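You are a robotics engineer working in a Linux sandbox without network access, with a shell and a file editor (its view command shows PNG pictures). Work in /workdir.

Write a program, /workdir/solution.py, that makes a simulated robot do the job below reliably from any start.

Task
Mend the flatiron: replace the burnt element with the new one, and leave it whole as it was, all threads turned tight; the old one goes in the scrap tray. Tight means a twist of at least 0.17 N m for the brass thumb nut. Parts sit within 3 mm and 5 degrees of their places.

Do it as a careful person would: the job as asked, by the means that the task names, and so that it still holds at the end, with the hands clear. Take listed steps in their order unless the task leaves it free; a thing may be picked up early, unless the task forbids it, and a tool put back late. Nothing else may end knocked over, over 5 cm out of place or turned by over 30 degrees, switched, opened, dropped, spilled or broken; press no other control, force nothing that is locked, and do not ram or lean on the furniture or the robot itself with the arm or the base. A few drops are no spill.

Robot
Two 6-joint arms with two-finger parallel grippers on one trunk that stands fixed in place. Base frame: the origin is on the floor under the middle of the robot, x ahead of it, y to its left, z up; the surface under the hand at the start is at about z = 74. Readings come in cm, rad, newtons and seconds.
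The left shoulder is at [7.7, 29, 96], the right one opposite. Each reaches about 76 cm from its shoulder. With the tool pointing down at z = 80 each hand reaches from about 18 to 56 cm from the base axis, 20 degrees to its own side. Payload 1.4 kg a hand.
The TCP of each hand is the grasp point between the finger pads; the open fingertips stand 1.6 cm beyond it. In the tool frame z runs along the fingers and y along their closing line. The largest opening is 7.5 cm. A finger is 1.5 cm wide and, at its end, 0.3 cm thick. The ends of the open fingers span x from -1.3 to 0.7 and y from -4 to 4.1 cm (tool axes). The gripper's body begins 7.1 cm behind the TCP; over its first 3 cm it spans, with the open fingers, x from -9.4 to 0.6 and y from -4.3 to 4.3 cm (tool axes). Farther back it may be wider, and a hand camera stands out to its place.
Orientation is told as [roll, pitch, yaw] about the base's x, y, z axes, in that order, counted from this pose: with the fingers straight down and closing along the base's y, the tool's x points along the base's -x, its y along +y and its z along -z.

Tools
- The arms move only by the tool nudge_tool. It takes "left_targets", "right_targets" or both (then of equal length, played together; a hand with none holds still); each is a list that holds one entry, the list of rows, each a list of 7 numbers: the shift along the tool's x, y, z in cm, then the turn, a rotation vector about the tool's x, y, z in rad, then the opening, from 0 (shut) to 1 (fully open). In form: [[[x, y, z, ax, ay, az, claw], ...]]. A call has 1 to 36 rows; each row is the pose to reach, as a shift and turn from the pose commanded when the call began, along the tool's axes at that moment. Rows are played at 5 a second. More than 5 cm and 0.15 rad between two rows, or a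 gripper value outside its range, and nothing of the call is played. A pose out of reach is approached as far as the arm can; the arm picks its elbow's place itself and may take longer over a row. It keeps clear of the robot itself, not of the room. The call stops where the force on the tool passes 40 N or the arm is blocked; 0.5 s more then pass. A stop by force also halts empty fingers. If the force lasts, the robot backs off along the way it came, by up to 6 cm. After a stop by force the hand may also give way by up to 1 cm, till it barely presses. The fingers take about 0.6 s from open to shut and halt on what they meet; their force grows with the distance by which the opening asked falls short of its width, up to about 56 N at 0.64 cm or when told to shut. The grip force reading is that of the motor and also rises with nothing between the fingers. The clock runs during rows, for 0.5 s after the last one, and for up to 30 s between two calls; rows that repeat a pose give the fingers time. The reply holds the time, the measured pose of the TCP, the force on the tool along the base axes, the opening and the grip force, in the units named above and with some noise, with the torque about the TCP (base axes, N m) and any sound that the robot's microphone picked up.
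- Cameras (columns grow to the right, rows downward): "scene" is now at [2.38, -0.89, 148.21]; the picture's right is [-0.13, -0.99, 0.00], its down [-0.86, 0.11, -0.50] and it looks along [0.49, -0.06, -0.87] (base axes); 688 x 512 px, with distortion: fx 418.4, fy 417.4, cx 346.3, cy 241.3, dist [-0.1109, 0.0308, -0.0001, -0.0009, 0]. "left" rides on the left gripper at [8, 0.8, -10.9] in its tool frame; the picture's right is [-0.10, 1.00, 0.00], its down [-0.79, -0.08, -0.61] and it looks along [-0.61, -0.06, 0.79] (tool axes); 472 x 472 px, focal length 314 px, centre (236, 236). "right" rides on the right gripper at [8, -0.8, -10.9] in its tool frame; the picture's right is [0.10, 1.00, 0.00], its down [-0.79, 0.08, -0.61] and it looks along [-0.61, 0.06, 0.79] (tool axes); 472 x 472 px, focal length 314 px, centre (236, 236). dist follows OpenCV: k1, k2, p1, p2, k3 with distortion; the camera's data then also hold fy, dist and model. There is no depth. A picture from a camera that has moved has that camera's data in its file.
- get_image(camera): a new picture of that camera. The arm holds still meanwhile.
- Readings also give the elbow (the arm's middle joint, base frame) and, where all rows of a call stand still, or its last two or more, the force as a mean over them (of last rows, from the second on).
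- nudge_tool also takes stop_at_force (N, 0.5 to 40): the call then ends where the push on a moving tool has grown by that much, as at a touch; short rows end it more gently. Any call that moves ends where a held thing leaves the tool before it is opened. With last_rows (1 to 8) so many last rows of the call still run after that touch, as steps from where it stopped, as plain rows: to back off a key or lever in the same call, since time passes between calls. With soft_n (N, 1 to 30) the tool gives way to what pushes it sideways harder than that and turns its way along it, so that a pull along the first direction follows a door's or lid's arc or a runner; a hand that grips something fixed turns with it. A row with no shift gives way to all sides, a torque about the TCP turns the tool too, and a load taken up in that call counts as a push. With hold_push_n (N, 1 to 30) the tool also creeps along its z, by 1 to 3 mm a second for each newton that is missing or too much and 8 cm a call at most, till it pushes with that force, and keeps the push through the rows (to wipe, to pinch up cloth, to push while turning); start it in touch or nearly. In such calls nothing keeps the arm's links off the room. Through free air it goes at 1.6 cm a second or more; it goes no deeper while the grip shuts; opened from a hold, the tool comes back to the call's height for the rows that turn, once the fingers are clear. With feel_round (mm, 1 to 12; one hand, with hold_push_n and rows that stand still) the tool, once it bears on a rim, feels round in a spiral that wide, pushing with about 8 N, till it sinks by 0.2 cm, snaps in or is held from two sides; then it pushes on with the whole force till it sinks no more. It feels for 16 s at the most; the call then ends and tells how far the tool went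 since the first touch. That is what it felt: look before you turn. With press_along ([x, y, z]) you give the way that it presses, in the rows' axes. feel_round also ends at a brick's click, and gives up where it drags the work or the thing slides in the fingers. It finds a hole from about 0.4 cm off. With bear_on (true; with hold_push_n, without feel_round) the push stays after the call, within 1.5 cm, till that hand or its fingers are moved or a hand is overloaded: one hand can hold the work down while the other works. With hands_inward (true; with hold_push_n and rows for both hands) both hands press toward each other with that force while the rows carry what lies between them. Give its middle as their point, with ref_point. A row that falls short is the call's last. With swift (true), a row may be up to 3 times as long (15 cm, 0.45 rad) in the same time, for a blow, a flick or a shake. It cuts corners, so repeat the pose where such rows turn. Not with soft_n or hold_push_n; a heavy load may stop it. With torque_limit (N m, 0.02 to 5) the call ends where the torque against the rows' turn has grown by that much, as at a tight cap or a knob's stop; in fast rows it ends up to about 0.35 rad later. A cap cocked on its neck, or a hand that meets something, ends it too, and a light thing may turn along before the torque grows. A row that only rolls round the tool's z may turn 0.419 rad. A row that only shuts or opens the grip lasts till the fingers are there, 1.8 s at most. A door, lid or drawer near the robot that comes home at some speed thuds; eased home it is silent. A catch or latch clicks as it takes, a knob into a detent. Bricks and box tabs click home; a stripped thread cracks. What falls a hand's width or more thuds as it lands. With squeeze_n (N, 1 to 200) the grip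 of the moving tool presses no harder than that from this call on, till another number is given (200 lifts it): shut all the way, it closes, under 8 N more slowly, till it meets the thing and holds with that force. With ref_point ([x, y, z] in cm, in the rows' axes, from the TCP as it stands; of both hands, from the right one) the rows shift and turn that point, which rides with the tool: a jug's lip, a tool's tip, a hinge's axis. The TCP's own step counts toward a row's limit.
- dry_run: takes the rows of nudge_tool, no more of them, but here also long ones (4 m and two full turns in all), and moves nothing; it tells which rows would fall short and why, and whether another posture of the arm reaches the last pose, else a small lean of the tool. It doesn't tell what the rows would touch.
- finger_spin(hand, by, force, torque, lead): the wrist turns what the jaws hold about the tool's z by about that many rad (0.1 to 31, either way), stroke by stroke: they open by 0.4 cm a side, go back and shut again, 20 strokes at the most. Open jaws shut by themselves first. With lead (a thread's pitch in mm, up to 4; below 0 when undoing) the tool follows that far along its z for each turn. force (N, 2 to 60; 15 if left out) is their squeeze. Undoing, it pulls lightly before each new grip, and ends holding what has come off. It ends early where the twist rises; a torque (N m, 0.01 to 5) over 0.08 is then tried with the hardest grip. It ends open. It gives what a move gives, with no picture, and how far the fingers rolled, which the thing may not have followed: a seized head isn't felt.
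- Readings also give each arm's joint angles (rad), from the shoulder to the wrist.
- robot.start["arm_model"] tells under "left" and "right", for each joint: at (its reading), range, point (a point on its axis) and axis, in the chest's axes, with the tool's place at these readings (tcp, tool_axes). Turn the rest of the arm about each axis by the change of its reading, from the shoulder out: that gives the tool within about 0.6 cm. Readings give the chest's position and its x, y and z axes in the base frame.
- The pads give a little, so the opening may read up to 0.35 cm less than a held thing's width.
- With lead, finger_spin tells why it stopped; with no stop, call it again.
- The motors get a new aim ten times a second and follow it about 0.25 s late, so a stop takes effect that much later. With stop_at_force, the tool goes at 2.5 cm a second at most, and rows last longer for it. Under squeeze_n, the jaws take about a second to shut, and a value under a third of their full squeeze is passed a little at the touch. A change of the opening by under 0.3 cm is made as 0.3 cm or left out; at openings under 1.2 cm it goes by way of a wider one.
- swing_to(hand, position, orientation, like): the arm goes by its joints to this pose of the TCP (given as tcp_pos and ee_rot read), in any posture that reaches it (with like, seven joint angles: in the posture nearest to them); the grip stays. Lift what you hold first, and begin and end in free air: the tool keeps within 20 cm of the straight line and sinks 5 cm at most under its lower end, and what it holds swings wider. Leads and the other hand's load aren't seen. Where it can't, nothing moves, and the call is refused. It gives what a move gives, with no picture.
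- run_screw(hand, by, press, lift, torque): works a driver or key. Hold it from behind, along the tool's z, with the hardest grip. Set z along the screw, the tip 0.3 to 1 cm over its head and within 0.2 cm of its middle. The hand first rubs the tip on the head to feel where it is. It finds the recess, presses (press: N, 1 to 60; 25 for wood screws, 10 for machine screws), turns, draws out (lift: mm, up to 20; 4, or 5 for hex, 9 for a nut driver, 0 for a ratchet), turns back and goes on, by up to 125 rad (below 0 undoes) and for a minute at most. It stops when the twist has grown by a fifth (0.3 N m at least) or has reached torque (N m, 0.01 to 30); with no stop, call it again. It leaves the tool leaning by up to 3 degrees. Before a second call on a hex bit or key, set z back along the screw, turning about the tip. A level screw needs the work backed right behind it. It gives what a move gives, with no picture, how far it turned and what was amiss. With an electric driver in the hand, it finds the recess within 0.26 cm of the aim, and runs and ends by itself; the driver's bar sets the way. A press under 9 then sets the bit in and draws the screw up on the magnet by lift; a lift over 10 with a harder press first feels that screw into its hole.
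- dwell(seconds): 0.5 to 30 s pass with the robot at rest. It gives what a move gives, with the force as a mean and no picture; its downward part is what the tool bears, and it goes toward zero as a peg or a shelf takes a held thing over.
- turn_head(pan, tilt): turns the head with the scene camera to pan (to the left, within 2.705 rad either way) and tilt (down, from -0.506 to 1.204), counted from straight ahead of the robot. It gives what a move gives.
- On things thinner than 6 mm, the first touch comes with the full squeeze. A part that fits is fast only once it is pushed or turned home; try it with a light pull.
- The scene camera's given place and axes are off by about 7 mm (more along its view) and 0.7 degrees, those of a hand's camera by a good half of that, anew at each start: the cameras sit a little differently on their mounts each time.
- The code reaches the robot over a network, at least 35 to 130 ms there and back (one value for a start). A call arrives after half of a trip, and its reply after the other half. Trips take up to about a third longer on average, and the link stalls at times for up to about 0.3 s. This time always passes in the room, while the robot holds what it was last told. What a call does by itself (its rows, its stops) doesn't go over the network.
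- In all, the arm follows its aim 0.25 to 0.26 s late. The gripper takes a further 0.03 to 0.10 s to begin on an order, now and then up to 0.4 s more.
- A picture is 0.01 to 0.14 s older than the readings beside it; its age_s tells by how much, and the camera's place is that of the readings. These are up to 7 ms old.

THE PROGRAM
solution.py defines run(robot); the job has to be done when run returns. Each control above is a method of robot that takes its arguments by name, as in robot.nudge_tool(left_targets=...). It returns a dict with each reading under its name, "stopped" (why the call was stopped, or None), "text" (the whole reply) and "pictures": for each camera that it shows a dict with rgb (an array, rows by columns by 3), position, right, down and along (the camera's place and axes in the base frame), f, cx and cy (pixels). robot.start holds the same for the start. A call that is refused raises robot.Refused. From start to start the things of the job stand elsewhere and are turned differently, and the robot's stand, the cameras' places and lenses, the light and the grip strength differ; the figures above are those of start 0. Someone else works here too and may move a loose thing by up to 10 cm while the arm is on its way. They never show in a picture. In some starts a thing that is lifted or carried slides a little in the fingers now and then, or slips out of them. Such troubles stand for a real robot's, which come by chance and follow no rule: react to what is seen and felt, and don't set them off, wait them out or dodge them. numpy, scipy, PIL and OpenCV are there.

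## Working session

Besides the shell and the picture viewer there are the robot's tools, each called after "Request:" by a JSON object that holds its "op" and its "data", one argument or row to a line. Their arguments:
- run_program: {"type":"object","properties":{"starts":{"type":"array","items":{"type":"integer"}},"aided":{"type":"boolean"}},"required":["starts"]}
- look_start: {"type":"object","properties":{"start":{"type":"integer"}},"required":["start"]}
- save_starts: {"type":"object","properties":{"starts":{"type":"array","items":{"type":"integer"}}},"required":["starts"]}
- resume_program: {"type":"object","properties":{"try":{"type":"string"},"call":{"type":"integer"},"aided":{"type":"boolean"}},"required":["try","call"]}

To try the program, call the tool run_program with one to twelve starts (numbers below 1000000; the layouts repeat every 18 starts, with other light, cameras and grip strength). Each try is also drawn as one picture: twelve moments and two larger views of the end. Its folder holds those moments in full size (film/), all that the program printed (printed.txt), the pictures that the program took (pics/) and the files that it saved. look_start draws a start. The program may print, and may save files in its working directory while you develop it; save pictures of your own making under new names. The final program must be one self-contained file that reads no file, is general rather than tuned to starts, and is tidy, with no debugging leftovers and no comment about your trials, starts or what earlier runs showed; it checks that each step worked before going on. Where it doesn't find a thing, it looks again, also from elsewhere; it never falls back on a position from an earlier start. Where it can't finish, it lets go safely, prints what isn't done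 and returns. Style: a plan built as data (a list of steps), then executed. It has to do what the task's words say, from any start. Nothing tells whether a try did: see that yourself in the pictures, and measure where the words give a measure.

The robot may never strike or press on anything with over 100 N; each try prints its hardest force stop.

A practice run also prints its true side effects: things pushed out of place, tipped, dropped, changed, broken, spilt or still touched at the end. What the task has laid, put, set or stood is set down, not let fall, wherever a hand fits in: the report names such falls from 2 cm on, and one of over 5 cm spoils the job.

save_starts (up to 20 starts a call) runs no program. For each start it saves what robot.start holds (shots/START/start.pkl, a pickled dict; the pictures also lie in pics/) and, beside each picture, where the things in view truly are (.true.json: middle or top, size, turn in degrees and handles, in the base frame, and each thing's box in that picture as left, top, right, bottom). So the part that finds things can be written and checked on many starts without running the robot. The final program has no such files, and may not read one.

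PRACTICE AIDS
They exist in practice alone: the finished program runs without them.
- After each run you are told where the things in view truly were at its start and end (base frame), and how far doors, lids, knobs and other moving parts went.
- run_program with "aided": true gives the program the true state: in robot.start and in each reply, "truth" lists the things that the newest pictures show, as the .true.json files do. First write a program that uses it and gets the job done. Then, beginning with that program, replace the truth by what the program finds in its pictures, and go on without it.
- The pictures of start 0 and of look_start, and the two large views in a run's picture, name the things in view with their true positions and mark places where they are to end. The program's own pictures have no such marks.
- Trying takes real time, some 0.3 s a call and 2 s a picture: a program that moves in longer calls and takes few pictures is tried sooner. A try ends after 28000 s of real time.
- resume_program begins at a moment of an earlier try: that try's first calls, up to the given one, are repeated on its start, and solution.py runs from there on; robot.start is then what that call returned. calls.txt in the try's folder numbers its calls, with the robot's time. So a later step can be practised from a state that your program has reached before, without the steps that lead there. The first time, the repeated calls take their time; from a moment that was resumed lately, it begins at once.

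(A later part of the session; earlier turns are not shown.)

```bash
cd /workdir; cat dev/x_slide.py; cat dev/t63.py; cat dev/mock.sh; cat dev/build.sh
```

```text
# practice: draw the opened iron to a poor place by a stud, forget that, and let the steps deal with it
def shove(b,k):
    if k in D.done: return
    D.done.add(k); r=np.random.default_rng(int(abs(b.robot.start['left_tcp_pos'][0]*100))*7+k); old=b.places['soleplate']
    a=r.uniform(0,2*np.pi,600); d=r.uniform(5,10,600); C=pose(np.c_[d*np.cos(a),d*np.sin(a),0*d])@old@flat(yaw=r.normal(0,.15,600))
    low=[p for p in b.obstacles('soleplate','robot')]
    room=np.min([clearance(apply(pose(t*(point(old)-point(C)))@C,footprint('soleplate')),low) for t in (0,.5)],axis=0)
    studs=clearance(apply(C,np.array([(3.7,0,12.),(-5.7,0,12.),(0,0,12)])),BULK['robot'])
    C=C[(room>.5)&(b.support('soleplate',C)>0)&(studs>2.5)]
    if not len(C): return log('SHOVE none')
    e=work_ease(b,'soleplate',C,b.obstacles('soleplate')); C=C[e<max(-1,e.min()+.3)]; goal=C[r.integers(len(C))]
    log('SHOVE',pp(old),'->',pp(goal),round(float(work_ease(b,'soleplate',goal,b.obstacles('soleplate'))),1)); tlog('soleplate')
    [drag_iron(b,x,(point(goal,x)-point(b.places['soleplate'],x))*[1,1,0]) for n,x in zip(NUTS,STUDS) if n not in b.carrier]; log('SHOVED',pp(b.places['soleplate'])); tlog('soleplate'); withdraw(b); b.places['soleplate']=old
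@wrapf(None,'drag_iron')
def _(f,b,x,d):
    log('SLIDE',pp(b.places['soleplate']),x,d); tlog('soleplate')
    try: f(b,x,d)
    finally: log('SLID',pp(b.places['soleplate'])); tlog('soleplate')
D.done=set()
for k in (21,18,15,13,10,7): PLAN[k:k]=[(f"shove {k}",shove,k)]
TITLES=[s[0] for s in PLAN]+["let go safely"]
import sys; sys.path.insert(0,'dev')
import t8,sol
class D: pass
sol.D=D; sol.log=lambda *a:print('  ',*a); sol.tlog=lambda *a:0; sol.pp=lambda T:f'[{T[0,3]:.1f} {T[1,3]:.1f} y{sol.np.degrees(sol.yaw_of(T)):.0f}]'
def wrapf(o,name):
    def deco(g):
        f=getattr(sol,name); setattr(sol,name,lambda *a,**k:g(f,*a,**k))
    return deco
sol.wrapf=wrapf
exec(open('dev/x_slide.py').read().replace("; b.places['soleplate']=old",""),vars(sol))
for n in sys.argv[1:]: D.done=set(); t8.main(int(n))
#!/bin/sh
cd /workdir; sh dev/build.sh; export OMP_NUM_THREADS=1; python dev/t8.py 0 1 2 3 4 5 6 7 8 > /tmp/m1 2>&1 & python dev/t8.py 9 10 11 12 13 14 15 16 17 > /tmp/m2 2>&1; wait; cat /tmp/m1 /tmp/m2 | sed 's/\(fron\|rear\):r[-0-9./]* *//g' | cut -c1-200
#!/bin/sh
cd /workdir; cat dev/src/[0-9]*.py > dev/sol.py
```

```bash
cd /workdir && cat dev/src/70_handling.py
```

```text
# ---------------------------------------------------------------------------------- handling

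ALL_ROUND = flat(yaw=np.arange(24) * np.pi / 12)


def over(bench, name, tool):
    """A tool pose raised, along the pads, till the fingers are clear of the thing that a part belongs to."""
    root = bench.root(name)
    top = bench.places[root][2, 3] + BULK[root][-1].top
    return pose(max(top + 3.6 - tool[2, 3], 4.5) * unit(vec(0, 0, 1) - tool[2, 1] * tool[:3, 1])) @ tool


def look_down_on(bench, arm, name, tool):
    """See where a loose thing is from just above a tool pose, which is given in the thing's frame."""
    expected = bench.places[name]
    travel(bench, arm, over(bench, name, expected @ tool))
    if not glance(bench, arm, name):
        locate(bench, arm, name)
        if apart(bench.places[name], expected) > 2:
            raise Trouble(f"the {name} has been moved")
        travel(bench, arm, over(bench, name, bench.places[name] @ tool))


def reach_for(bench, arm, name, hold):
    """Set the open fingers round a part, after a last look."""
    root, arm.opening = bench.root(name), hold.opening
    look_down_on(bench, arm, root, inverse(bench.places[root]) @ bench.pose_of(name) @ hold.tool)
    tool = bench.pose_of(name) @ hold.tool
    arm.glide(over(bench, name, tool), 0.35)
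    arm.glide(tool)


def grip(bench, arm, name, hold, squeeze):
    """Shut the fingers on a part; if their tips catch something wider beneath it, try a little higher."""
    for _ in range(3):
        arm.set_fingers(0, squeeze)
        excess = arm.gap - hold.width
        if abs(excess) < 0.4:
            return
        arm.set_fingers(hold.opening)
        if excess < 0:
            break
        arm.glide(raised(arm.pose, 0.3), 0.1)
    bench.lost = arm, name
    raise Trouble(f"the fingers missed the {name}")


def lift(bench, arm, name, hold):
    """Raise a gripped part off the board or off the studs."""
    bench.detach(name)
    on_iron = bench.on_iron(name, bench.places[name])
    rise, arm.origin = (ENTRY[name] + 2.2, None) if on_iron else (3., bench.places[name])
    arm.held, arm.hold, arm.grasp = name, hold, inverse(arm.pose) @ bench.places[name]
    arm.grasp = flat(y=-point(arm.grasp, *hold.spot)[1]) @ arm.grasp
    goal, weight = raised(arm.pose, rise), bench.weight(name)
    arm.follow([raised(arm.pose, 0.3)] * int(1 + weight / 2), load=weight)
    arm.glide(goal, 0.6)


def take(bench, arm, name, hold):
    reach_for(bench, arm, name, hold)
    grip(bench, arm, name, hold, 200 if name == "soleplate" else 45)
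    lift(bench, arm, name, hold)
    return check_grasp(bench, arm)


def lower(arm, place, axis, slack):
    """Bring the held thing down along an axis till it stands, within `slack` of the height of a place."""
    def height():
        return axis @ point(arm.pose @ arm.grasp - place, *arm.hold.spot)

    stalls = 0
    while height() > -slack - 0.5 and stalls < 8:
        before = height()
        drop = 0.7 if stalls else np.clip(before - 0.2, 0.7, 1.6)
        arm.steer(pose((before - drop) * axis) @ place @ inverse(arm.grasp), pace=0.6)
        if before - height() > 0.3 * drop and arm.pressure < 0.95:
            stalls = 0
        elif height() < slack:
            return
        else:
            stalls += 1
            arm.jiggle(0.3 + 0.06 * stalls, stalls)
    raise Trouble(f"the {arm.held} doesn't come to rest in its place")


def let_go(bench, arm):
    """Open the fingers without dragging the thing or wedging them between the studs, and rise clear."""
    name = arm.held
    arm.follow([arm.pose] * int(1 + arm.load / 2), load=0.)
    if name not in bench.carrier:
        bench.places[name] = arm.pose @ arm.grasp
    arm.held = None
    arm.set_fingers(arm.hold.opening)
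    if arm.gap < arm.opening - 0.25:
        arm.set_fingers((arm.gap + arm.hold.width) / 2)
    arm.glide(over(bench, name, arm.pose), 0.6)


def set_down(bench, arm, place):
    travel(bench, arm, raised(place @ inverse(arm.grasp), 3.))
    check_grasp(bench, arm)
    lower(arm, place, vec(0, 0, 1), 1.2)
    let_go(bench, arm)


def move(bench, name, place):
    """Bring a loose thing to a place with one grip, and see that it is there."""
    ends = np.array([bench.places[name], place])
    ease = grip_eases(bench, name, ends).min(1)
    arm, hold = grips(bench, name)[np.argmax(ease + bench.random.normal(0, 0.05, len(ease)))]
    if hold_ease(bench, arm, name, hold, ends).min() < -1.5:
        raise Trouble(f"no hand can move the {name}")
    bench.failed_grips[name, arm, hold.yaw] += 1
    take(bench, arm, name, hold)
    set_down(bench, arm, place)
    if name in NUTS or not glance(bench, arm, name):
        locate(bench, arm, name)
    if apart(bench.places[name], place) > 1.5 or tilt_of(bench.places[name]) > tilt_of(place) + 0.35:
        raise Trouble(f"the {name} isn't as it was put")
    bench.failed_grips.clear()


def carry(bench, name, goal, lie=np.eye(4)):
    """Bring a loose thing to a goal; if no grip serves both ends, it stops at a free spot in this `lie`."""
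    if name in NUTS and upright(bench.places[name]):
        alike = bench.places[name] @ ALL_ROUND
        bench.places[name] = alike[move_eases(bench, name, [goal], alike).argmax()]
    direct = move_eases(bench, name, [bench.places[name]], goal[None]).max()
    if direct < 0.3:
        stops = free_spots(bench, name) @ lie
        ease = move_eases(bench, name, [bench.places[name], goal], stops)
        if ease.min(0).max() > direct + 0.1:
            move(bench, name, stops[np.argmax(ease.min(0) + 0.05 * ease.max(0) - 0.005 * apart(stops, goal))])
    move(bench, name, goal)


def drag_iron(bench, stud, shift):
    """The opened iron can't be carried, so one end of it is raised a little by a bare stud and drawn along."""
    def merit(choice):
        arm, hold = choice
        return hold_ease(bench, arm, "soleplate", hold, ends).min() - abs(hold.pitch) - 0.3 * (arm is bench.left)

    ends = pose([0 * shift, shift]) @ bench.places["soleplate"]
    holds = [Hold((stud, 0, STUD_TOP - 0.5), yaw, lean, 0.45, 2.6)
             for yaw in yaw_of(ALL_ROUND) for lean in (-0.6, -0.3, 0, 0.3)]
    arm, hold = max(itertools.product(bench.arms, holds), key=merit)
    reach_for(bench, arm, "soleplate", hold)
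    grip(bench, arm, "soleplate", hold, 200)
    bench.places["soleplate"], bench.lost, goal = ends[1], (arm, "soleplate"), pose(shift) @ arm.pose
    arm.follow([raised(arm.pose, 0.4)] * 4, load=0.6 * bench.weight("soleplate"))
    try:
        arm.glide(raised(goal, 0.4), 0.6)
    finally:
        arm.follow([raised(arm.pose, -0.4)] * 4, load=0.)
    arm.set_fingers(hold.opening)
    arm.glide(over(bench, "soleplate", arm.pose), 0.6)
    locate(bench, bench.right, "soleplate")
    bench.lost = None


def tumble_of(bench, name):
    return min(TUMBLES[name], key=lambda tilt: abs(tilt - tilt_of(bench.places[name])))


def pull_clear(bench, name):
    """If a tumbled part lies in a tight place, grip it whichever way there is room for the hand and draw it out."""
    ground = bench.places[name] @ inverse(lie_of(name, tumble_of(bench, name)))
    alike = level(ground, ground[2, 3]) @ ALL_ROUND
    ease = grip_eases(bench, name, alike)
    if grip_eases(bench, name, bench.places[name][None]).max() > min(ease.max() - 0.2, 0.3):
        return
    best, turn = np.unravel_index(ease.argmax(), ease.shape)
    (arm, hold), start = grips(bench, name)[best], alike[turn]
    height = max(start[2, 3] - FLOOR, 0)
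    ends = raised(start @ ALL_ROUND @ flat(5 + height) @ inverse(ALL_ROUND), -height)
    room = np.minimum(bench.support(name, ends), clearance(apply(ends, footprint(name)), bench.obstacles(name)))
    end = ends[np.argmax(room + hold_ease(bench, arm, name, hold, ends))]
    arm.opening, bench.lost = hold.opening + 0.8, (arm, name)
    travel(bench, arm, over(bench, name, start @ hold.tool))
    arm.glide(start @ hold.tool)
    arm.set_fingers(0, 8)
    for rise in (height + 0.1, 0.1):
        arm.glide(raised(end @ hold.tool, rise), 0.3)
    arm.set_fingers(hold.opening + 0.8)
    bench.places[name] = end
    locate(bench, arm, name)
    bench.lost = None


def lay_aside(bench, name):
    """Bring a loose part to its spot. One that has tumbled is first turned upright, from one lie to the next."""
    if name in SMALL and not upright(bench.places[name]):
        pull_clear(bench, name)
    while name in SMALL and not upright(bench.places[name]):
        tilt, spots = tumble_of(bench, name), free_spots(bench, name)
        now, then = lie_of(name, tilt), lie_of(name, TUMBLES[name][tilt])
        ease = np.minimum(grip_eases(bench, name, spots @ now), grip_eases(bench, name, spots @ then)).max(0)
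        carry(bench, name, spots[np.argmax(ease - 0.02 * apart(spots, spot_for(bench, name)))] @ then, now)
        if tumble_of(bench, name) == tilt:
            raise Trouble(f"the {name} has fallen back")
    carry(bench, name, spot_for(bench, name))


def depth_on_studs(bench, arm):
    """How far the held part has gone down past the tips of the studs, the shaft's tip or the pocket's rim."""
    part = inverse(bench.places["soleplate"] @ SEATS[arm.held]) @ arm.pose @ arm.grasp
    return ENTRY[arm.held] - max(point(part, x)[2] for x in ([0] if arm.held in SMALL else STUDS))


def sight_shaft(seat, picture):
    """The knob's seat as the tip of the shaft shows it, for the thermostat has play."""
    tip = [Prism(disc(0, 0, 0.3), ENTRY["knob"], ENTRY["knob"])]
    trials = [fit(tip, seat, [picture], [0.3, 0.3, 1e-3, 1e-4, 1e-4, 1e-4], (2, 2, 1.5, 1.5), seat @ flat(x, y))
              for x, y in itertools.product((0, -0.12, 0.12), repeat=2)]
    shifts = [point(inverse(seat) @ T) for T, share, in_view in trials if share * in_view > 0.7]
    return seat @ pose(np.median(shifts, axis=0)) if shifts else seat


def hover_over_seat(bench, arm):
    """Bring the held part over its seat, and give that. A narrow part leaves the camera a view of the iron."""
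    name = arm.held
    height = ENTRY[name] + 1.5 * arm.hold.width if name in SMALL else STUD_TOP + 2.5 - SEATS[name][2, 3]
    travel(bench, arm, bench.places["soleplate"] @ raised(SEATS[name], height) @ inverse(arm.grasp))
    picture = check_grasp(bench, arm)
    for prism in SHAPES[name]:
        picture.blank(apply(picture.tool @ arm.grasp, prism.corners()))
    if name in NARROW and not recognise(bench, "soleplate", [picture], 1.5, 0.12):
        bench.lost = arm, "soleplate"
        raise Trouble("the iron isn't where it was")
    seat = bench.places["soleplate"] @ SEATS[name]
    return sight_shaft(seat, picture) if name == "knob" else seat


def touch_tips(arm, seat, height):
    """Bring the held part down on the tips from a height above them; gives the aim for the way back."""
    target = seat @ flat(z=ENTRY[arm.held]) @ inverse(arm.grasp)
    arm.glide(raised(target, height), 0.09)
    hover = raised(arm.aim, 0.4)
    arm.steer(raised(target, -0.9), pace=0.35)
    return hover


def feel_tip(bench, arm, seat):
    """Rest a held part just beside its way in. That tells how deep it lies in the fingers."""
    hover = touch_tips(arm, pose(0.48 * arm.pose[:3, 1]) @ seat, 0.7)
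    arm.grasp = flat(z=-depth_on_studs(bench, arm)) @ arm.grasp
    arm.follow(line(arm.aim, hover, 1.))
    check_grasp(bench, arm, felt=True)


def dab(bench, arm, seat):
    """Try to start the held part over a seat; tells where it came down and whether it went on."""
    hover, felt = touch_tips(arm, seat, 0.4), arm.held in FELT
    check_grasp(bench, arm, felt)
    landing, enough = arm.pose @ arm.grasp, 0.32 if arm.held == "thermostat" else 0.45
    if depth_on_studs(bench, arm) < enough:
        arm.jiggle(0.3, bench.random.uniform(0, np.pi), 2)
        check_grasp(bench, arm, felt)
    if depth_on_studs(bench, arm) > enough:
        return arm.pose @ arm.grasp, True
    arm.follow(line(arm.aim, hover, 1.))
    check_grasp(bench, arm, felt)
    return landing, False


def catch_chance(misses):
    return 0.85 * np.exp(-(np.linalg.norm(misses, axis=-1) / 0.15) ** 4)


def thread_on(bench, name):
    """Fetch a part and dab it on the tips, each time where it is likeliest to go on; gives its seat as felt."""
    arm, hold, place = bench.right, HOLDS[name][0], bench.places[name]
    if not upright(place) or hold_ease(bench, arm, name, hold, place) < -0.1:
        lay_aside(bench, name)
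    if name not in NARROW:
        look_down_on(bench, arm, "soleplate", SEATS[name] @ hold.tool)
    take(bench, arm, name, hold)
    offsets = np.array(list(itertools.product(np.linspace(-0.4, 0.4, 21), repeat=2)))
    odds, drift = np.exp(-(offsets ** 2).sum(1) / 0.02), np.zeros(2)
    for _ in range(4 if name in NARROW else 2):
        seat, odds = hover_over_seat(bench, arm), np.sqrt(odds)
        if name in FELT:
            feel_tip(bench, arm, seat)
        for _ in range(5):
            best = offsets[np.argmax(catch_chance(offsets[:, None] - offsets) @ odds)]
            landing, went_on = dab(bench, arm, seat @ flat(*best - drift))
            landed = point(inverse(seat) @ landing)[:2]
            if went_on:
                return seat @ flat(*landed)
            odds *= 1 - catch_chance(offsets - landed)
            drift += 0.5 * (landed - best)
    raise Trouble(f"the {name} doesn't go on")


# -------------------------------------------------------------------------------------- nuts

SWEEP, TIGHT, WRIST_SPRING = 1.7, 0.33, 7.2


def nut_hold(bench, name, turn):
    """The hold on a nut with the wrist turned so far from its middle."""
    nut = bench.pose_of(name)
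    heading = np.arctan2(*(nut[:3, 3] - bench.right.base[:3, 3])[1::-1])
    return NUT_HOLDS[0]._replace(yaw=heading + turn - yaw_of(nut))


def wrist_turn(bench, name):
    return wrap(yaw_of(bench.right.aim) - yaw_of(bench.pose_of(name) @ nut_hold(bench, name, 0).tool))


def turn_wrist(bench, name, end):
    start = wrist_turn(bench, name)
    first, *aims = (bench.pose_of(name) @ nut_hold(bench, name, turn).tool
                    for turn in np.linspace(start, end, int(abs(end - start) / 0.35) + 2))
    bench.right.follow(line(bench.right.aim, first, 2.)[:-1] + aims, swift=True)


def turns_out(bench, name):
    return (bench.seats[name] - SEATS[name])[2, 3] / PITCH


def stroke(bench, name, end, squeeze):
    """Grip a nut and turn it as far as the wrist goes."""
    grip(bench, bench.right, name, NUT_HOLDS[0], squeeze)
    turns = turns_out(bench, name) + 0.99 * (end - wrist_turn(bench, name)) / (2 * np.pi)
    bench.seats[name] = raised(SEATS[name], np.clip(PITCH * turns, 0, THREAD))
    turn_wrist(bench, name, end)


def wind_back(bench, name, end):
    """Let a nut go, turn the wrist back, and see whether the iron has shifted."""
    arm = bench.right
    arm.set_fingers(NUT_HOLDS[0].opening)
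    turn_wrist(bench, name, end)
    place, share, _ = fit(bench.shape("soleplate"), bench.places["soleplate"], [arm.photograph()],
                          [0.1, 0.1, 1e-3, 1e-4, 1e-4, 0.02], (12, 8, 6, 4, 3, 2))
    if share > 0.5:
        bench.places["soleplate"] = place


def comes_away(arm):
    """Try a gripped nut with a light pull."""
    start = arm.pose
    for _ in range(2):
        arm.follow(line(arm.aim, raised(arm.aim, 0.7), 0.4))
        if arm.pressure < -0.9:
            break
    return arm.pose[2, 3] - start[2, 3] > 0.7


def unscrew(bench, name):
    arm = bench.right
    reach_for(bench, arm, name, nut_hold(bench, name, -SWEEP))
    for _ in range(20):
        stroke(bench, name, SWEEP, 25)
        if turns_out(bench, name) > THREAD / PITCH - 0.01 and comes_away(arm):
            bench.seats[name] = inverse(bench.places["soleplate"]) @ arm.pose @ inverse(NUT_HOLDS[0].tool)
            return lift(bench, arm, name, NUT_HOLDS[0])
        wind_back(bench, name, -SWEEP)
    raise Trouble(f"the {name} doesn't come off")


def turn_tight(bench, name):
    """Bear on a nut, so that the iron stays, and turn it in small steps; tells whether it got tight."""
    arm = bench.right
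    grip(bench, arm, name, NUT_HOLDS[0], 200)
    arm.follow(line(arm.aim, raised(arm.pose, -1.3), 0.7))
    twists = [0., 0.]
    while np.mean(twists[-2:]) < TIGHT and wrist_turn(bench, name) > -SWEEP:
        step = np.clip(0.5 * (TIGHT + 0.03 - max(twists[-2:])), 0.03, 0.13)
        arm.follow([stepped(arm.aim, vec(0, 0, 0, 0, 0, -step))])
        twists.append((arm.twist + WRIST_SPRING * step_between(arm.aim, arm.pose)[5]) / 2)
    arm.follow(line(arm.aim, arm.pose, 0.7))
    return np.mean(twists[-2:]) >= TIGHT
```

```bash
cd /workdir && cat dev/src/80_plan.py
```

```text
# ------------------------------------------------------------------------------------- steps

def iron_off(bench, place):
    """How far the iron's heel or tip is from a place."""
    ends = flat([-8, 8])
    return apart(bench.places["soleplate"] @ ends, place @ ends).max()


def bring_iron(bench):
    if iron_off(bench, bench.spots["soleplate"]) > 1:
        carry(bench, "soleplate", bench.spots["soleplate"])
        locate(bench, bench.right, "soleplate")


def keep_at_hand(bench):
    """If the iron has been moved to where it can't be worked on, bring it back, unless a part is stuck on it."""
    for enough in (-0.5, 0.5, 0.5):
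        place, spot = bench.places["soleplate"], bench.spots["soleplate"]
        if (iron_off(bench, spot) < 2 or work_ease(bench, "soleplate", place, bench.obstacles("soleplate")) > enough
                or any(bench.on_iron(*entry) for entry in bench.places.items())):
            return
        bare = [stud for nut, stud in zip(NUTS, STUDS) if nut not in bench.carrier]
        if not bare:
            return bring_iron(bench)
        miss, stud = max((apart(place @ flat(stud), spot @ flat(stud)), stud) for stud in bare)
        if miss > 1.5:
            drag_iron(bench, stud, (point(spot, stud) - point(place, stud)) * [1, 1, 0])


def take_off(bench, name):
    arm = bench.right
    if bench.root(name) == "plate" != name:
        return
    keep_at_hand(bench)
    if not bench.on_iron(name, bench.pose_of(name)):
        return lay_aside(bench, name)
    if name in NUTS:
        unscrew(bench, name)
    else:
        picture = take(bench, arm, name, HOLDS[name][0])
        if name == "plate" and "burnt element" in bench.carrier:
            bench.attach("burnt element", "plate" if element_clings(arm, picture) else "soleplate")
    set_down(bench, arm, raised(spot_for(bench, name), 0.3 * (bench.carrier.get("burnt element") == name)))


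def pry_apart(bench):
    """The burnt element may be baked onto the plate: spread the fingers between them."""
    arm = bench.right
    if bench.carrier.get("burnt element") != "plate":
        return
    if hold_ease(bench, arm, "plate", WEDGE, bench.places["plate"]) < -0.1:
        lay_aside(bench, "plate")
    reach_for(bench, arm, "plate", WEDGE)
    for gap in np.linspace(4, WEDGE.width, 5):
        arm.set_fingers(gap)
    parted = arm.gap > WEDGE.width - 0.5
    arm.set_fingers(WEDGE.width - 1)
    arm.glide(over(bench, "plate", arm.pose), 0.6)
    if not parted:
        raise Trouble("the burnt element doesn't come off the plate")
    bench.detach("burnt element")
    for name, shift in PRIED.items():
        bench.places[name] = bench.places[name] @ shift


def put_on(bench, name):
    arm = bench.right
    if name in bench.carrier:
        return
    keep_at_hand(bench)
    if bench.on_iron(name, bench.places[name]):
        take_off(bench, name)
    seat, parts = thread_on(bench, name), bench.members(name)
    lower(arm, seat, seat[:3, 2], 0.55 if name == "thermostat" else 0.35)
    bench.attach(name)
    let_go(bench, arm)
    pictures = [arm.snapshot()]
    iron_seen = recognise(bench, "soleplate", pictures, 1.5, 0.12)
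    for part in parts:
        if not (iron_seen and sits(bench, part, pictures)):
            bench.detach(part)
            bench.lost = arm, part
            raise Trouble(f"the {part} doesn't sit right")


def screw_on(bench, name):
    arm = bench.right
    keep_at_hand(bench)
    if name in bench.carrier:
        reach_for(bench, arm, name, nut_hold(bench, name, SWEEP))
    else:
        thread_on(bench, name)
        bench.attach(name, height=THREAD)
        arm.held, arm.load = None, 0.
    while turns_out(bench, name) > 0.2:
        to_go = 2 * np.pi * (turns_out(bench, name) - 0.12)
        stroke(bench, name, max(wrist_turn(bench, name) - to_go, -SWEEP), 12)
        wind_back(bench, name, SWEEP)
    for _ in range(6):
        if turn_tight(bench, name):
            arm.set_fingers(NUT_HOLDS[0].opening)
            return arm.glide(over(bench, name, arm.pose), 0.6)
        wind_back(bench, name, SWEEP)
    raise Trouble(f"the {name} doesn't get tight")


def scrap(bench):
    def beds():
        return level(bench.places["tray"], bench.places["tray"][2, 3]) @ flat(yaw=[0, np.pi]) @ flat(0.2, z=TRAY_FLOOR)

    here, *ends = grip_eases(bench, "burnt element", np.array([bench.places["burnt element"], *beds()])).T
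    merit = ends + 0.5 * np.minimum(ends, here).clip(0)
    bed, best = np.unravel_index(merit.argmax(), merit.shape)
    arm = grips(bench, "burnt element")[best][0]
    locate(bench, arm, "tray")
    if apart(bench.places["burnt element"], bench.places["tray"]) > 2:
        carry(bench, "burnt element", beds()[bed])
        locate(bench, arm, "tray")
    if apart(bench.places["burnt element"], bench.places["tray"]) > 2:
        raise Trouble("the burnt element isn't in the tray")


def return_iron(bench):
    if iron_off(bench, bench.home) > 2.5:
        carry(bench, "soleplate", bench.home)


def inspect(bench):
    pictures = views(bench, bench.right, "soleplate", 2, 1.5)
    if not recognise(bench, "soleplate", pictures, 4, 0.2, UNSURE):
        bench.lost = bench.right, "soleplate"
        raise Trouble("the iron isn't where it was")
    for name in ("cover", "knob", "handle", "front nut", "rear nut"):
        if not sits(bench, name, pictures):
            raise Trouble(f"the {name} doesn't sit right")


# -------------------------------------------------------------------------------------- plan

PLAN = [
    ("clear the head's view", clear_view),
    ("find the things", find_things),
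    ("calibrate the arms", calibrate_arms),
    ("measure the things", measure_things),
    ("share out the board", arrange),
    ("bring the iron within reach", bring_iron),
    ("undo the front nut", take_off, "front nut"),
    ("undo the rear nut", take_off, "rear nut"),
    ("take off the handle", take_off, "handle"),
    ("take off the knob", take_off, "knob"),
    ("take off the cover", take_off, "cover"),
    ("take off the plate", take_off, "plate"),
    ("take off the burnt element", take_off, "burnt element"),
    ("put on the new element", put_on, "new element"),
    ("free the plate", pry_apart),
    ("put on the plate", put_on, "plate"),
    ("put on the thermostat", put_on, "thermostat"),
    ("put on the cover", put_on, "cover"),
    ("put on the knob", put_on, "knob"),
    ("put on the handle", put_on, "handle"),
    ("tighten the front nut", screw_on, "front nut"),
    ("tighten the rear nut", screw_on, "rear nut"),
    ("scrap the burnt element", scrap),
    ("put the iron back", return_iron),
    ("inspect the iron", inspect),
    ("draw the hands back", withdraw),
]
ATTEMPTS = 8


def note_slip(bench, arm):
    """The held thing has slipped out. If it is the plate, the thermostat may have stayed in the fingers."""
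    name, hold = arm.held, HOLDS["thermostat"][0]
    bench.places[name], bench.lost = level(arm.pose @ arm.grasp, FLOOR), (arm, name)
    arm.held, arm.load = None, 0.
    if bench.carrier.get("thermostat") == name == "plate" and abs(arm.gap - hold.width) < 0.5:
        bench.detach("thermostat")
        arm.held, arm.hold, arm.grasp, arm.origin = "thermostat", hold, arm.grasp @ raised(IN_PLATE, -0.7), None
        find_lost(bench, arm, name)
        bench.lost = None


def free_hand(bench, arm):
    """Put back whatever a hand still holds."""
    if arm.held:
        arm.follow([arm.aim] * 2)
        if abs(arm.gap - arm.hold.width) > 0.5:
            note_slip(bench, arm)
    if arm.held:
        if bench.on_iron(arm.held, arm.pose @ arm.grasp):
            arm.glide(raised(arm.pose, max(depth_on_studs(bench, arm) + 2.2, 0)), 0.6)
        place, arm.origin = arm.origin, None
        set_down(bench, arm, spot_for(bench, arm.held) if place is None else place)
    if arm.opening == 0:
        arm.set_fingers(arm.gap + 1.3)


def recover(bench):
    """After a mishap, free the hands, draw them back and find what is lost."""
    for arm in bench.arms:
        free_hand(bench, arm)
    withdraw(bench)
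    for arm in bench.arms:
        arm.reset_aim()
    while bench.lost:
        arm, name = bench.lost
        find_lost(bench, arm, name)
        bench.lost = None
        if bench.carrier.get("thermostat") == name and pocket_empty(bench, arm):
            bench.detach("thermostat")
            bench.lost = arm, "thermostat"
        if name == "thermostat" and name in bench.places:
            lay_aside(bench, name)


def give_up(bench):
    for arm in bench.arms:
        free_hand(bench, arm)
    withdraw(bench)


def carry_out(bench, title, action, *arguments):
    for attempt in range(ATTEMPTS):
        try:
            if attempt and action is not give_up:
                recover(bench)
            action(bench, *arguments)
            return True
        except Exception as trouble:
            print(f"Couldn't {title}: {trouble}.")
    return False


def run(robot):
    bench = Bench(robot)
    for number, step in enumerate(PLAN):
        if not carry_out(bench, *step):
            carry_out(bench, "let go safely", give_up)
            print("Not done: " + "; ".join(title for title, *_ in PLAN[number:]) + ".")
            return
    print("The iron is mended.")
```

```bash
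cd /workdir && sh dev/build.sh && python dev/lint.py; export OMP_NUM_THREADS=1; timeout 500 python dev/t63.py 14 3 11 2>&1 | cut -c1-220
```

```text
unused local contour eye
unused local hides eye
undefined set() lines 1969
   SHOVE [26.0 -23.0 y-118] -> [20.6 -23.1 y-116] -3.8
   SLIDE [26.0 -23.0 y-118] 3.7 [-5.2 -0.2 -0. ]
   SLID [20.7 -23.2 y-118]
   SHOVED [20.7 -23.2 y-118]
   SLIDE [20.7 -23.2 y-118] 3.7 [ 5.2  0.3 -0. ]
   SLID [26.0 -23.0 y-118]
   SHOVE [26.0 -23.0 y-118] -> [20.1 -19.9 y-121] -4.5
   SLIDE [26.0 -23.0 y-118] 3.7 [-6.   3.2  0. ]
   SLID [19.9 -19.8 y-118]
   SLIDE [19.9 -19.8 y-118] -5.7 [ 0.4 -0.3 -0. ]
   SLID [20.4 -20.0 y-118]
   SHOVED [20.4 -20.0 y-118]
   SLIDE [20.4 -20.0 y-118] 3.7 [ 5.6 -2.9 -0. ]
   SLID [26.0 -23.0 y-118]
   SHOVE [26.0 -23.0 y-118] -> [21.1 -20.5 y-117] -3.3
   SLIDE [26.0 -23.0 y-118] 3.7 [-4.8  2.4 -0. ]
   SLID [21.2 -20.5 y-118]
   SLIDE [21.2 -20.5 y-118] -5.7 [-0.2  0.1  0. ]
   SLID [21.0 -20.4 y-118]
   SHOVED [21.0 -20.4 y-118]
   SLIDE [21.0 -20.4 y-118] 3.7 [ 5.  -2.5 -0. ]
   SLID [26.0 -23.0 y-118]
   SHOVE [26.0 -23.0 y-118] -> [19.3 -25.1 y-107] -4.7
   SLIDE [26.0 -23.0 y-118] 3.7 [-6.  -2.4 -0. ]
   SLID [20.0 -25.3 y-118]
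   SLIDE [20.0 -25.3 y-118] -5.7 [-1.7  0.7  0. ]
   SLID [18.2 -24.6 y-118]
   SHOVED [18.2 -24.6 y-118]
   SLIDE [18.2 -24.6 y-118] 3.7 [ 7.7  1.7 -0. ]
   SLID [18.2 -24.6 y-118]
14 724 520 arr 27s 16 1.4 [158, 564, 772, 91] iron [ 26. -23.] -118 sole:r3.1/-0.24 sole:r0.8/0.3 sole:r0.8/0.3 sole:r0.8/0.3 sole:r3.1/0 sole:r0.8/0.3 sole:r0.8/0.3 sole:r0.8/0 sole:r0.8/0.3 sole:r0.8/0.3 sole:r-2.6/0 !
   SHOVE [36.2 -30.1 y-131] -> [40.7 -23.5 y-138] -1.9
   SLIDE [36.2 -30.1 y-131] 3.7 [4.3 7.  0. ]
   SLID [40.4 -23.2 y-131]
   SHOVED [40.4 -23.2 y-131]
   SLIDE [40.4 -23.2 y-131] 3.7 [-4.3 -7.  -0. ]
   SLID [36.2 -30.1 y-131]
   SHOVE [36.2 -30.1 y-131] -> [42.1 -31.8 y-123] -0.1
   SLIDE [36.2 -30.1 y-131] 3.7 [ 6.3 -2.  -0. ]
   SLID [42.5 -32.1 y-131]
   SLIDE [42.5 -32.1 y-131] -5.7 [-1.   0.8  0. ]
   SLID [41.5 -31.3 y-131]
   SHOVED [41.5 -31.3 y-131]
   SHOVE [41.5 -31.3 y-131] -> [34.8 -28.5 y-143] 0.1
   SLIDE [41.5 -31.3 y-131] 3.7 [-7.1  3.3 -0. ]
   SLID [34.3 -28.0 y-131]
   SLIDE [34.3 -28.0 y-131] -5.7 [ 1.3 -1.4  0. ]
   SLID [35.6 -29.4 y-131]
   SHOVED [35.6 -29.4 y-131]
   SHOVE [35.6 -29.4 y-131] -> [41.7 -31.6 y-132] -0.0
   SLIDE [35.6 -29.4 y-131] 3.7 [ 6.  -2.2  0. ]
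   SLID [41.6 -31.5 y-131]
   SLIDE [41.6 -31.5 y-131] -5.7 [ 0.1 -0.1 -0. ]
   SLID [41.7 -31.6 y-131]
   SHOVED [41.7 -31.6 y-131]
   SHOVE [41.7 -31.6 y-131] -> [34.8 -28.8 y-143] 0.1
   SLIDE [41.7 -31.6 y-131] 3.7 [-7.4  3.3 -0. ]
   SLID [34.3 -28.3 y-131]
   SLIDE [34.3 -28.3 y-131] -5.7 [ 1.3 -1.4  0. ]
   SLID [35.6 -29.7 y-131]
   SHOVED [35.6 -29.7 y-131]
   SHOVE [35.6 -29.7 y-131] -> [40.2 -21.4 y-146] -3.8
   SLIDE [35.6 -29.7 y-131] -5.7 [5.5 7.3 0. ]
   SLID [41.1 -22.5 y-131]
   SHOVED [41.1 -22.5 y-131]
   SLIDE [41.1 -22.5 y-131] -5.7 [-5.  -7.7  0. ]
   SLID [36.2 -30.1 y-131]
3 1180 852 arr 18s 10 2.1 [259, 865, 1051, 147] iron [ 36.2 -30.1] -131 sole:r3.1/-0.12 sole:r0.5/0 sole:r0.5/0 sole:r0.3/0 sole:r0.5/0 sole:r0.5/0 sole:r0.8/0 sole:r0.3/0 sole:r0.5/0 sole:r0.5/0 sole:r0.8/0 sole:r0.8/0 
   SHOVE [27.2 -29.0 y-119] -> [22.9 -24.0 y-107] -1.1
   SLIDE [27.2 -29.0 y-119] 3.7 [-3.5  4.7  0. ]
   SLID [23.7 -24.3 y-119]
   SHOVED [23.7 -24.3 y-119]
   SLIDE [23.7 -24.3 y-119] 3.7 [ 3.5 -4.7 -0. ]
   SLID [27.2 -29.0 y-119]
   SHOVE [27.2 -29.0 y-119] -> [33.4 -23.1 y-118] -0.3
   SLIDE [27.2 -29.0 y-119] 3.7 [6.3 5.8 0. ]
   SLID [33.5 -23.2 y-119]
   SLIDE [33.5 -23.2 y-119] -5.7 [-0.2  0.1  0. ]
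   SLID [33.3 -23.1 y-119]
   SHOVED [33.3 -23.1 y-119]
   SHOVE [33.3 -23.1 y-119] -> [25.3 -24.9 y-130] 0.1
   SLIDE [33.3 -23.1 y-119] 3.7 [-8.6 -1.4  0. ]
   SLID [24.7 -24.5 y-119]
   SLIDE [24.7 -24.5 y-119] -5.7 [ 1.5 -1.1  0. ]
   SLID [26.3 -25.5 y-119]
   SHOVED [26.3 -25.5 y-119]
   SHOVE [26.3 -25.5 y-119] -> [31.4 -22.5 y-121] -0.6
   SLIDE [26.3 -25.5 y-119] 3.7 [5.  3.1 0. ]
   SLID [31.3 -22.4 y-119]
   SLIDE [31.3 -22.4 y-119] -5.7 [ 0.3 -0.2  0. ]
   SLID [31.6 -22.6 y-119]
   SHOVED [31.6 -22.6 y-119]
   SLIDE [31.6 -22.6 y-119] -5.7 [-4.4 -6.4 -0. ]
   SLID [27.2 -29.0 y-119]
   SHOVE [27.2 -29.0 y-119] -> [25.5 -23.6 y-141] -0.3
   SLIDE [27.2 -29.0 y-119] 3.7 [-2.7  6.3  0. ]
   SLID [24.4 -22.7 y-119]
   SLIDE [24.4 -22.7 y-119] -5.7 [ 2.7 -2.2  0. ]
   SLID [27.1 -24.9 y-119]
   SHOVED [27.1 -24.9 y-119]
   SHOVE [27.1 -24.9 y-119] -> [23.4 -17.2 y-125] -1.3
   SLIDE [27.1 -24.9 y-119] -5.7 [-3.1  7.5  0. ]
   SLID [24.0 -17.5 y-119]
   SHOVED [24.0 -17.5 y-119]
   SLIDE [24.0 -17.5 y-119] -5.7 [  3.2 -11.5  -0. ]
   SLID [27.2 -29.0 y-119]
11 1239 893 arr 4s 1 2.5 [300, 766, 823, 111] iron [ 27.2 -29. ] -119 sole:r3.1/0.0 sole:r0.5/0 sole:r0.5/0 sole:r0.3/0 sole:r0.5/0 sole:r0.3/0 sole:r0.8/0 sole:r0.3/0 sole:r0.8/0 sole:r0.8/0 sole:r0.5/0 sole:r0.8/0 sole
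```

```bash
cd /workdir && cat dev/t8.py; export OMP_NUM_THREADS=1; timeout 500 python dev/t63.py 14 2>&1 | tail -3 | cut -c1-1500
```

```text
# kinematic mock: planner and logic only
import sys,json,pickle,time; sys.path.insert(0,'dev')
import sol; from sol import *
np.set_printoptions(precision=1,suppress=True,linewidth=200)
def truth(s):
    t={}
    for c in('left','right','scene'):
        for th in json.load(open(f'shots/{s}/pics/000_{c}.true.json'))['things']: t[th['name']]=th
    t.setdefault('scrap tray',dict(centre=[70.3,2.2],yaw=-138))
    return {k:flat(*t[n]['centre'][:2],z,np.radians(t[n]['yaw'])) for k,n,z in[('board','iron repair board',74.9),('soleplate','soleplate',74.9),('tray','scrap tray',74.9),('new element','new element',75.7),('sticks','new element',74.9)]}
class Mock:
    class Refused(Exception): pass
    def __init__(s,n): s.start=pickle.load(open(f'shots/{n}/start.pkl','rb')); s.t=0; s.calls=0; s.o=dict(s.start); s.T={a:downward(*s.start[a+'_tcp_pos'],*s.start[a+'_ee_rot'][::-1]) for a in('left','right')}
    def swing_to(s,**k): return s.o
    def nudge_tool(s,**k):
        a='left' if 'left_targets' in k else 'right'; rows=np.array(k[a+'_targets'][0]); P=pose(np.vstack([[0,0,0],rows[:,:3]]),np.vstack([[0,0,0],rows[:,3:6]]))
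        d=np.array([step_between(A,B) for A,B in zip(P,P[1:])]); m=3 if k.get('swift') else 1
        if np.linalg.norm(d[:,:3],axis=1).max()>5*m or np.linalg.norm(d[:,3:],axis=1).max()>.15*m: raise RuntimeError(f'long row {np.linalg.norm(d[:,:3],axis=1)} {np.linalg.norm(d[:,3:],axis=1)*100}')
        s.T[a]=s.T[a]@P[-1]; s.t+=.6+.2*len(rows); s.calls+=1
        s.o[a+'_tcp_pos']=s.T[a][:3,3]; s.o[a+'_ee_rot']=Rotation.from_matrix(s.T[a][:3,:3]@np.diag([-1,1,-1])).as_euler('xyz'); s.o[a+'_finger_gap']=max(rows[-1,6]*7.5,2.4); s.o[a+'_wrist_torque']=[0,0,.8]
        return s.o
Arm.sag=lambda a,m:0*m
lo=sol.lay_out; LM=[]
def lay(b,c,x): o=lo(b,c,x); LM.append(o[0]); lay.n=[len(v) for v in c.values()]; return o
sol.lay_out=lay
def main(n):
    LM.clear()
    r=Mock(n); b=Bench(r); b.places.update(truth(n)); b.home=b.places['soleplate']; out=[]
    Arm.photograph=lambda a:a.develop(a.robot.start['pictures'][a.name])
    sol.recognise_fallen=sol.recognise=lambda *a,**k:True; sol.sits=lambda *a:True; sol.check_grasp=lambda b,a,*x,**k:a.photograph(); sol.fit=lambda s,g,*a:(g,1,1)
    def grip(b,a,name,h,sq=0):
        a.set_fingers(0)
        if h not in HOLDS[name][:1] or name=='soleplate' or a.name=='left': out.append(f'{name[:4]}:{a.name[0]}{h.yaw:.1f}/{h.pitch}')
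    sol.grip=grip; sol.feel_tip=lambda b,a,s:touch_tips(a,s,.7); sol.element_clings=lambda *a:True; sol.lower=lambda a,p,x,s:a.glide(p@inverse(a.grasp))
    for title,f,*args in PLAN:
        t=time.time()
        try:
            if f in(find_things,measure_things): continue
            if f is calibrate_arms:
                for a in b.arms: g=a.given_mount; tour(b,a); a.given_mount=g
                locate(b,b.right,'soleplate'); locate(b,b.right,'new element'); continue
            f(b,*args)
            if f is arrange: out.append(f'arr {time.time()-t:.0f}s {len(LM)} {max(LM):.1f} {lay.n[:4]} iron {b.spots["soleplate"][:2,3]} {np.degrees(yaw_of(b.spots["soleplate"])):.0f}'); pickle.dump((b.places,b.spots),open(f'/tmp/lay{n}.pkl','wb'))
        except Trouble as e: out.append(f'!! {title}: {e}'); break
    print(n,round(r.t),r.calls,' '.join(out),flush=True)
if __name__=='__main__':
    for n in sys.argv[1:]: main(int(n))
   SLIDE [18.2 -24.6 y-118] 3.7 [ 7.7  1.7 -0. ]
   SLID [18.2 -24.6 y-118]
14 724 520 arr 27s 16 1.4 [158, 564, 772, 91] iron [ 26. -23.] -118 sole:r3.1/-0.24 sole:r0.8/0.3 sole:r0.8/0.3 sole:r0.8/0.3 sole:r3.1/0 sole:r0.8/0.3 sole:r0.8/0.3 sole:r0.8/0 sole:r0.8/0.3 sole:r0.8/0.3 sole:r-2.6/0 !! put on the plate: the right hand has no free way
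```

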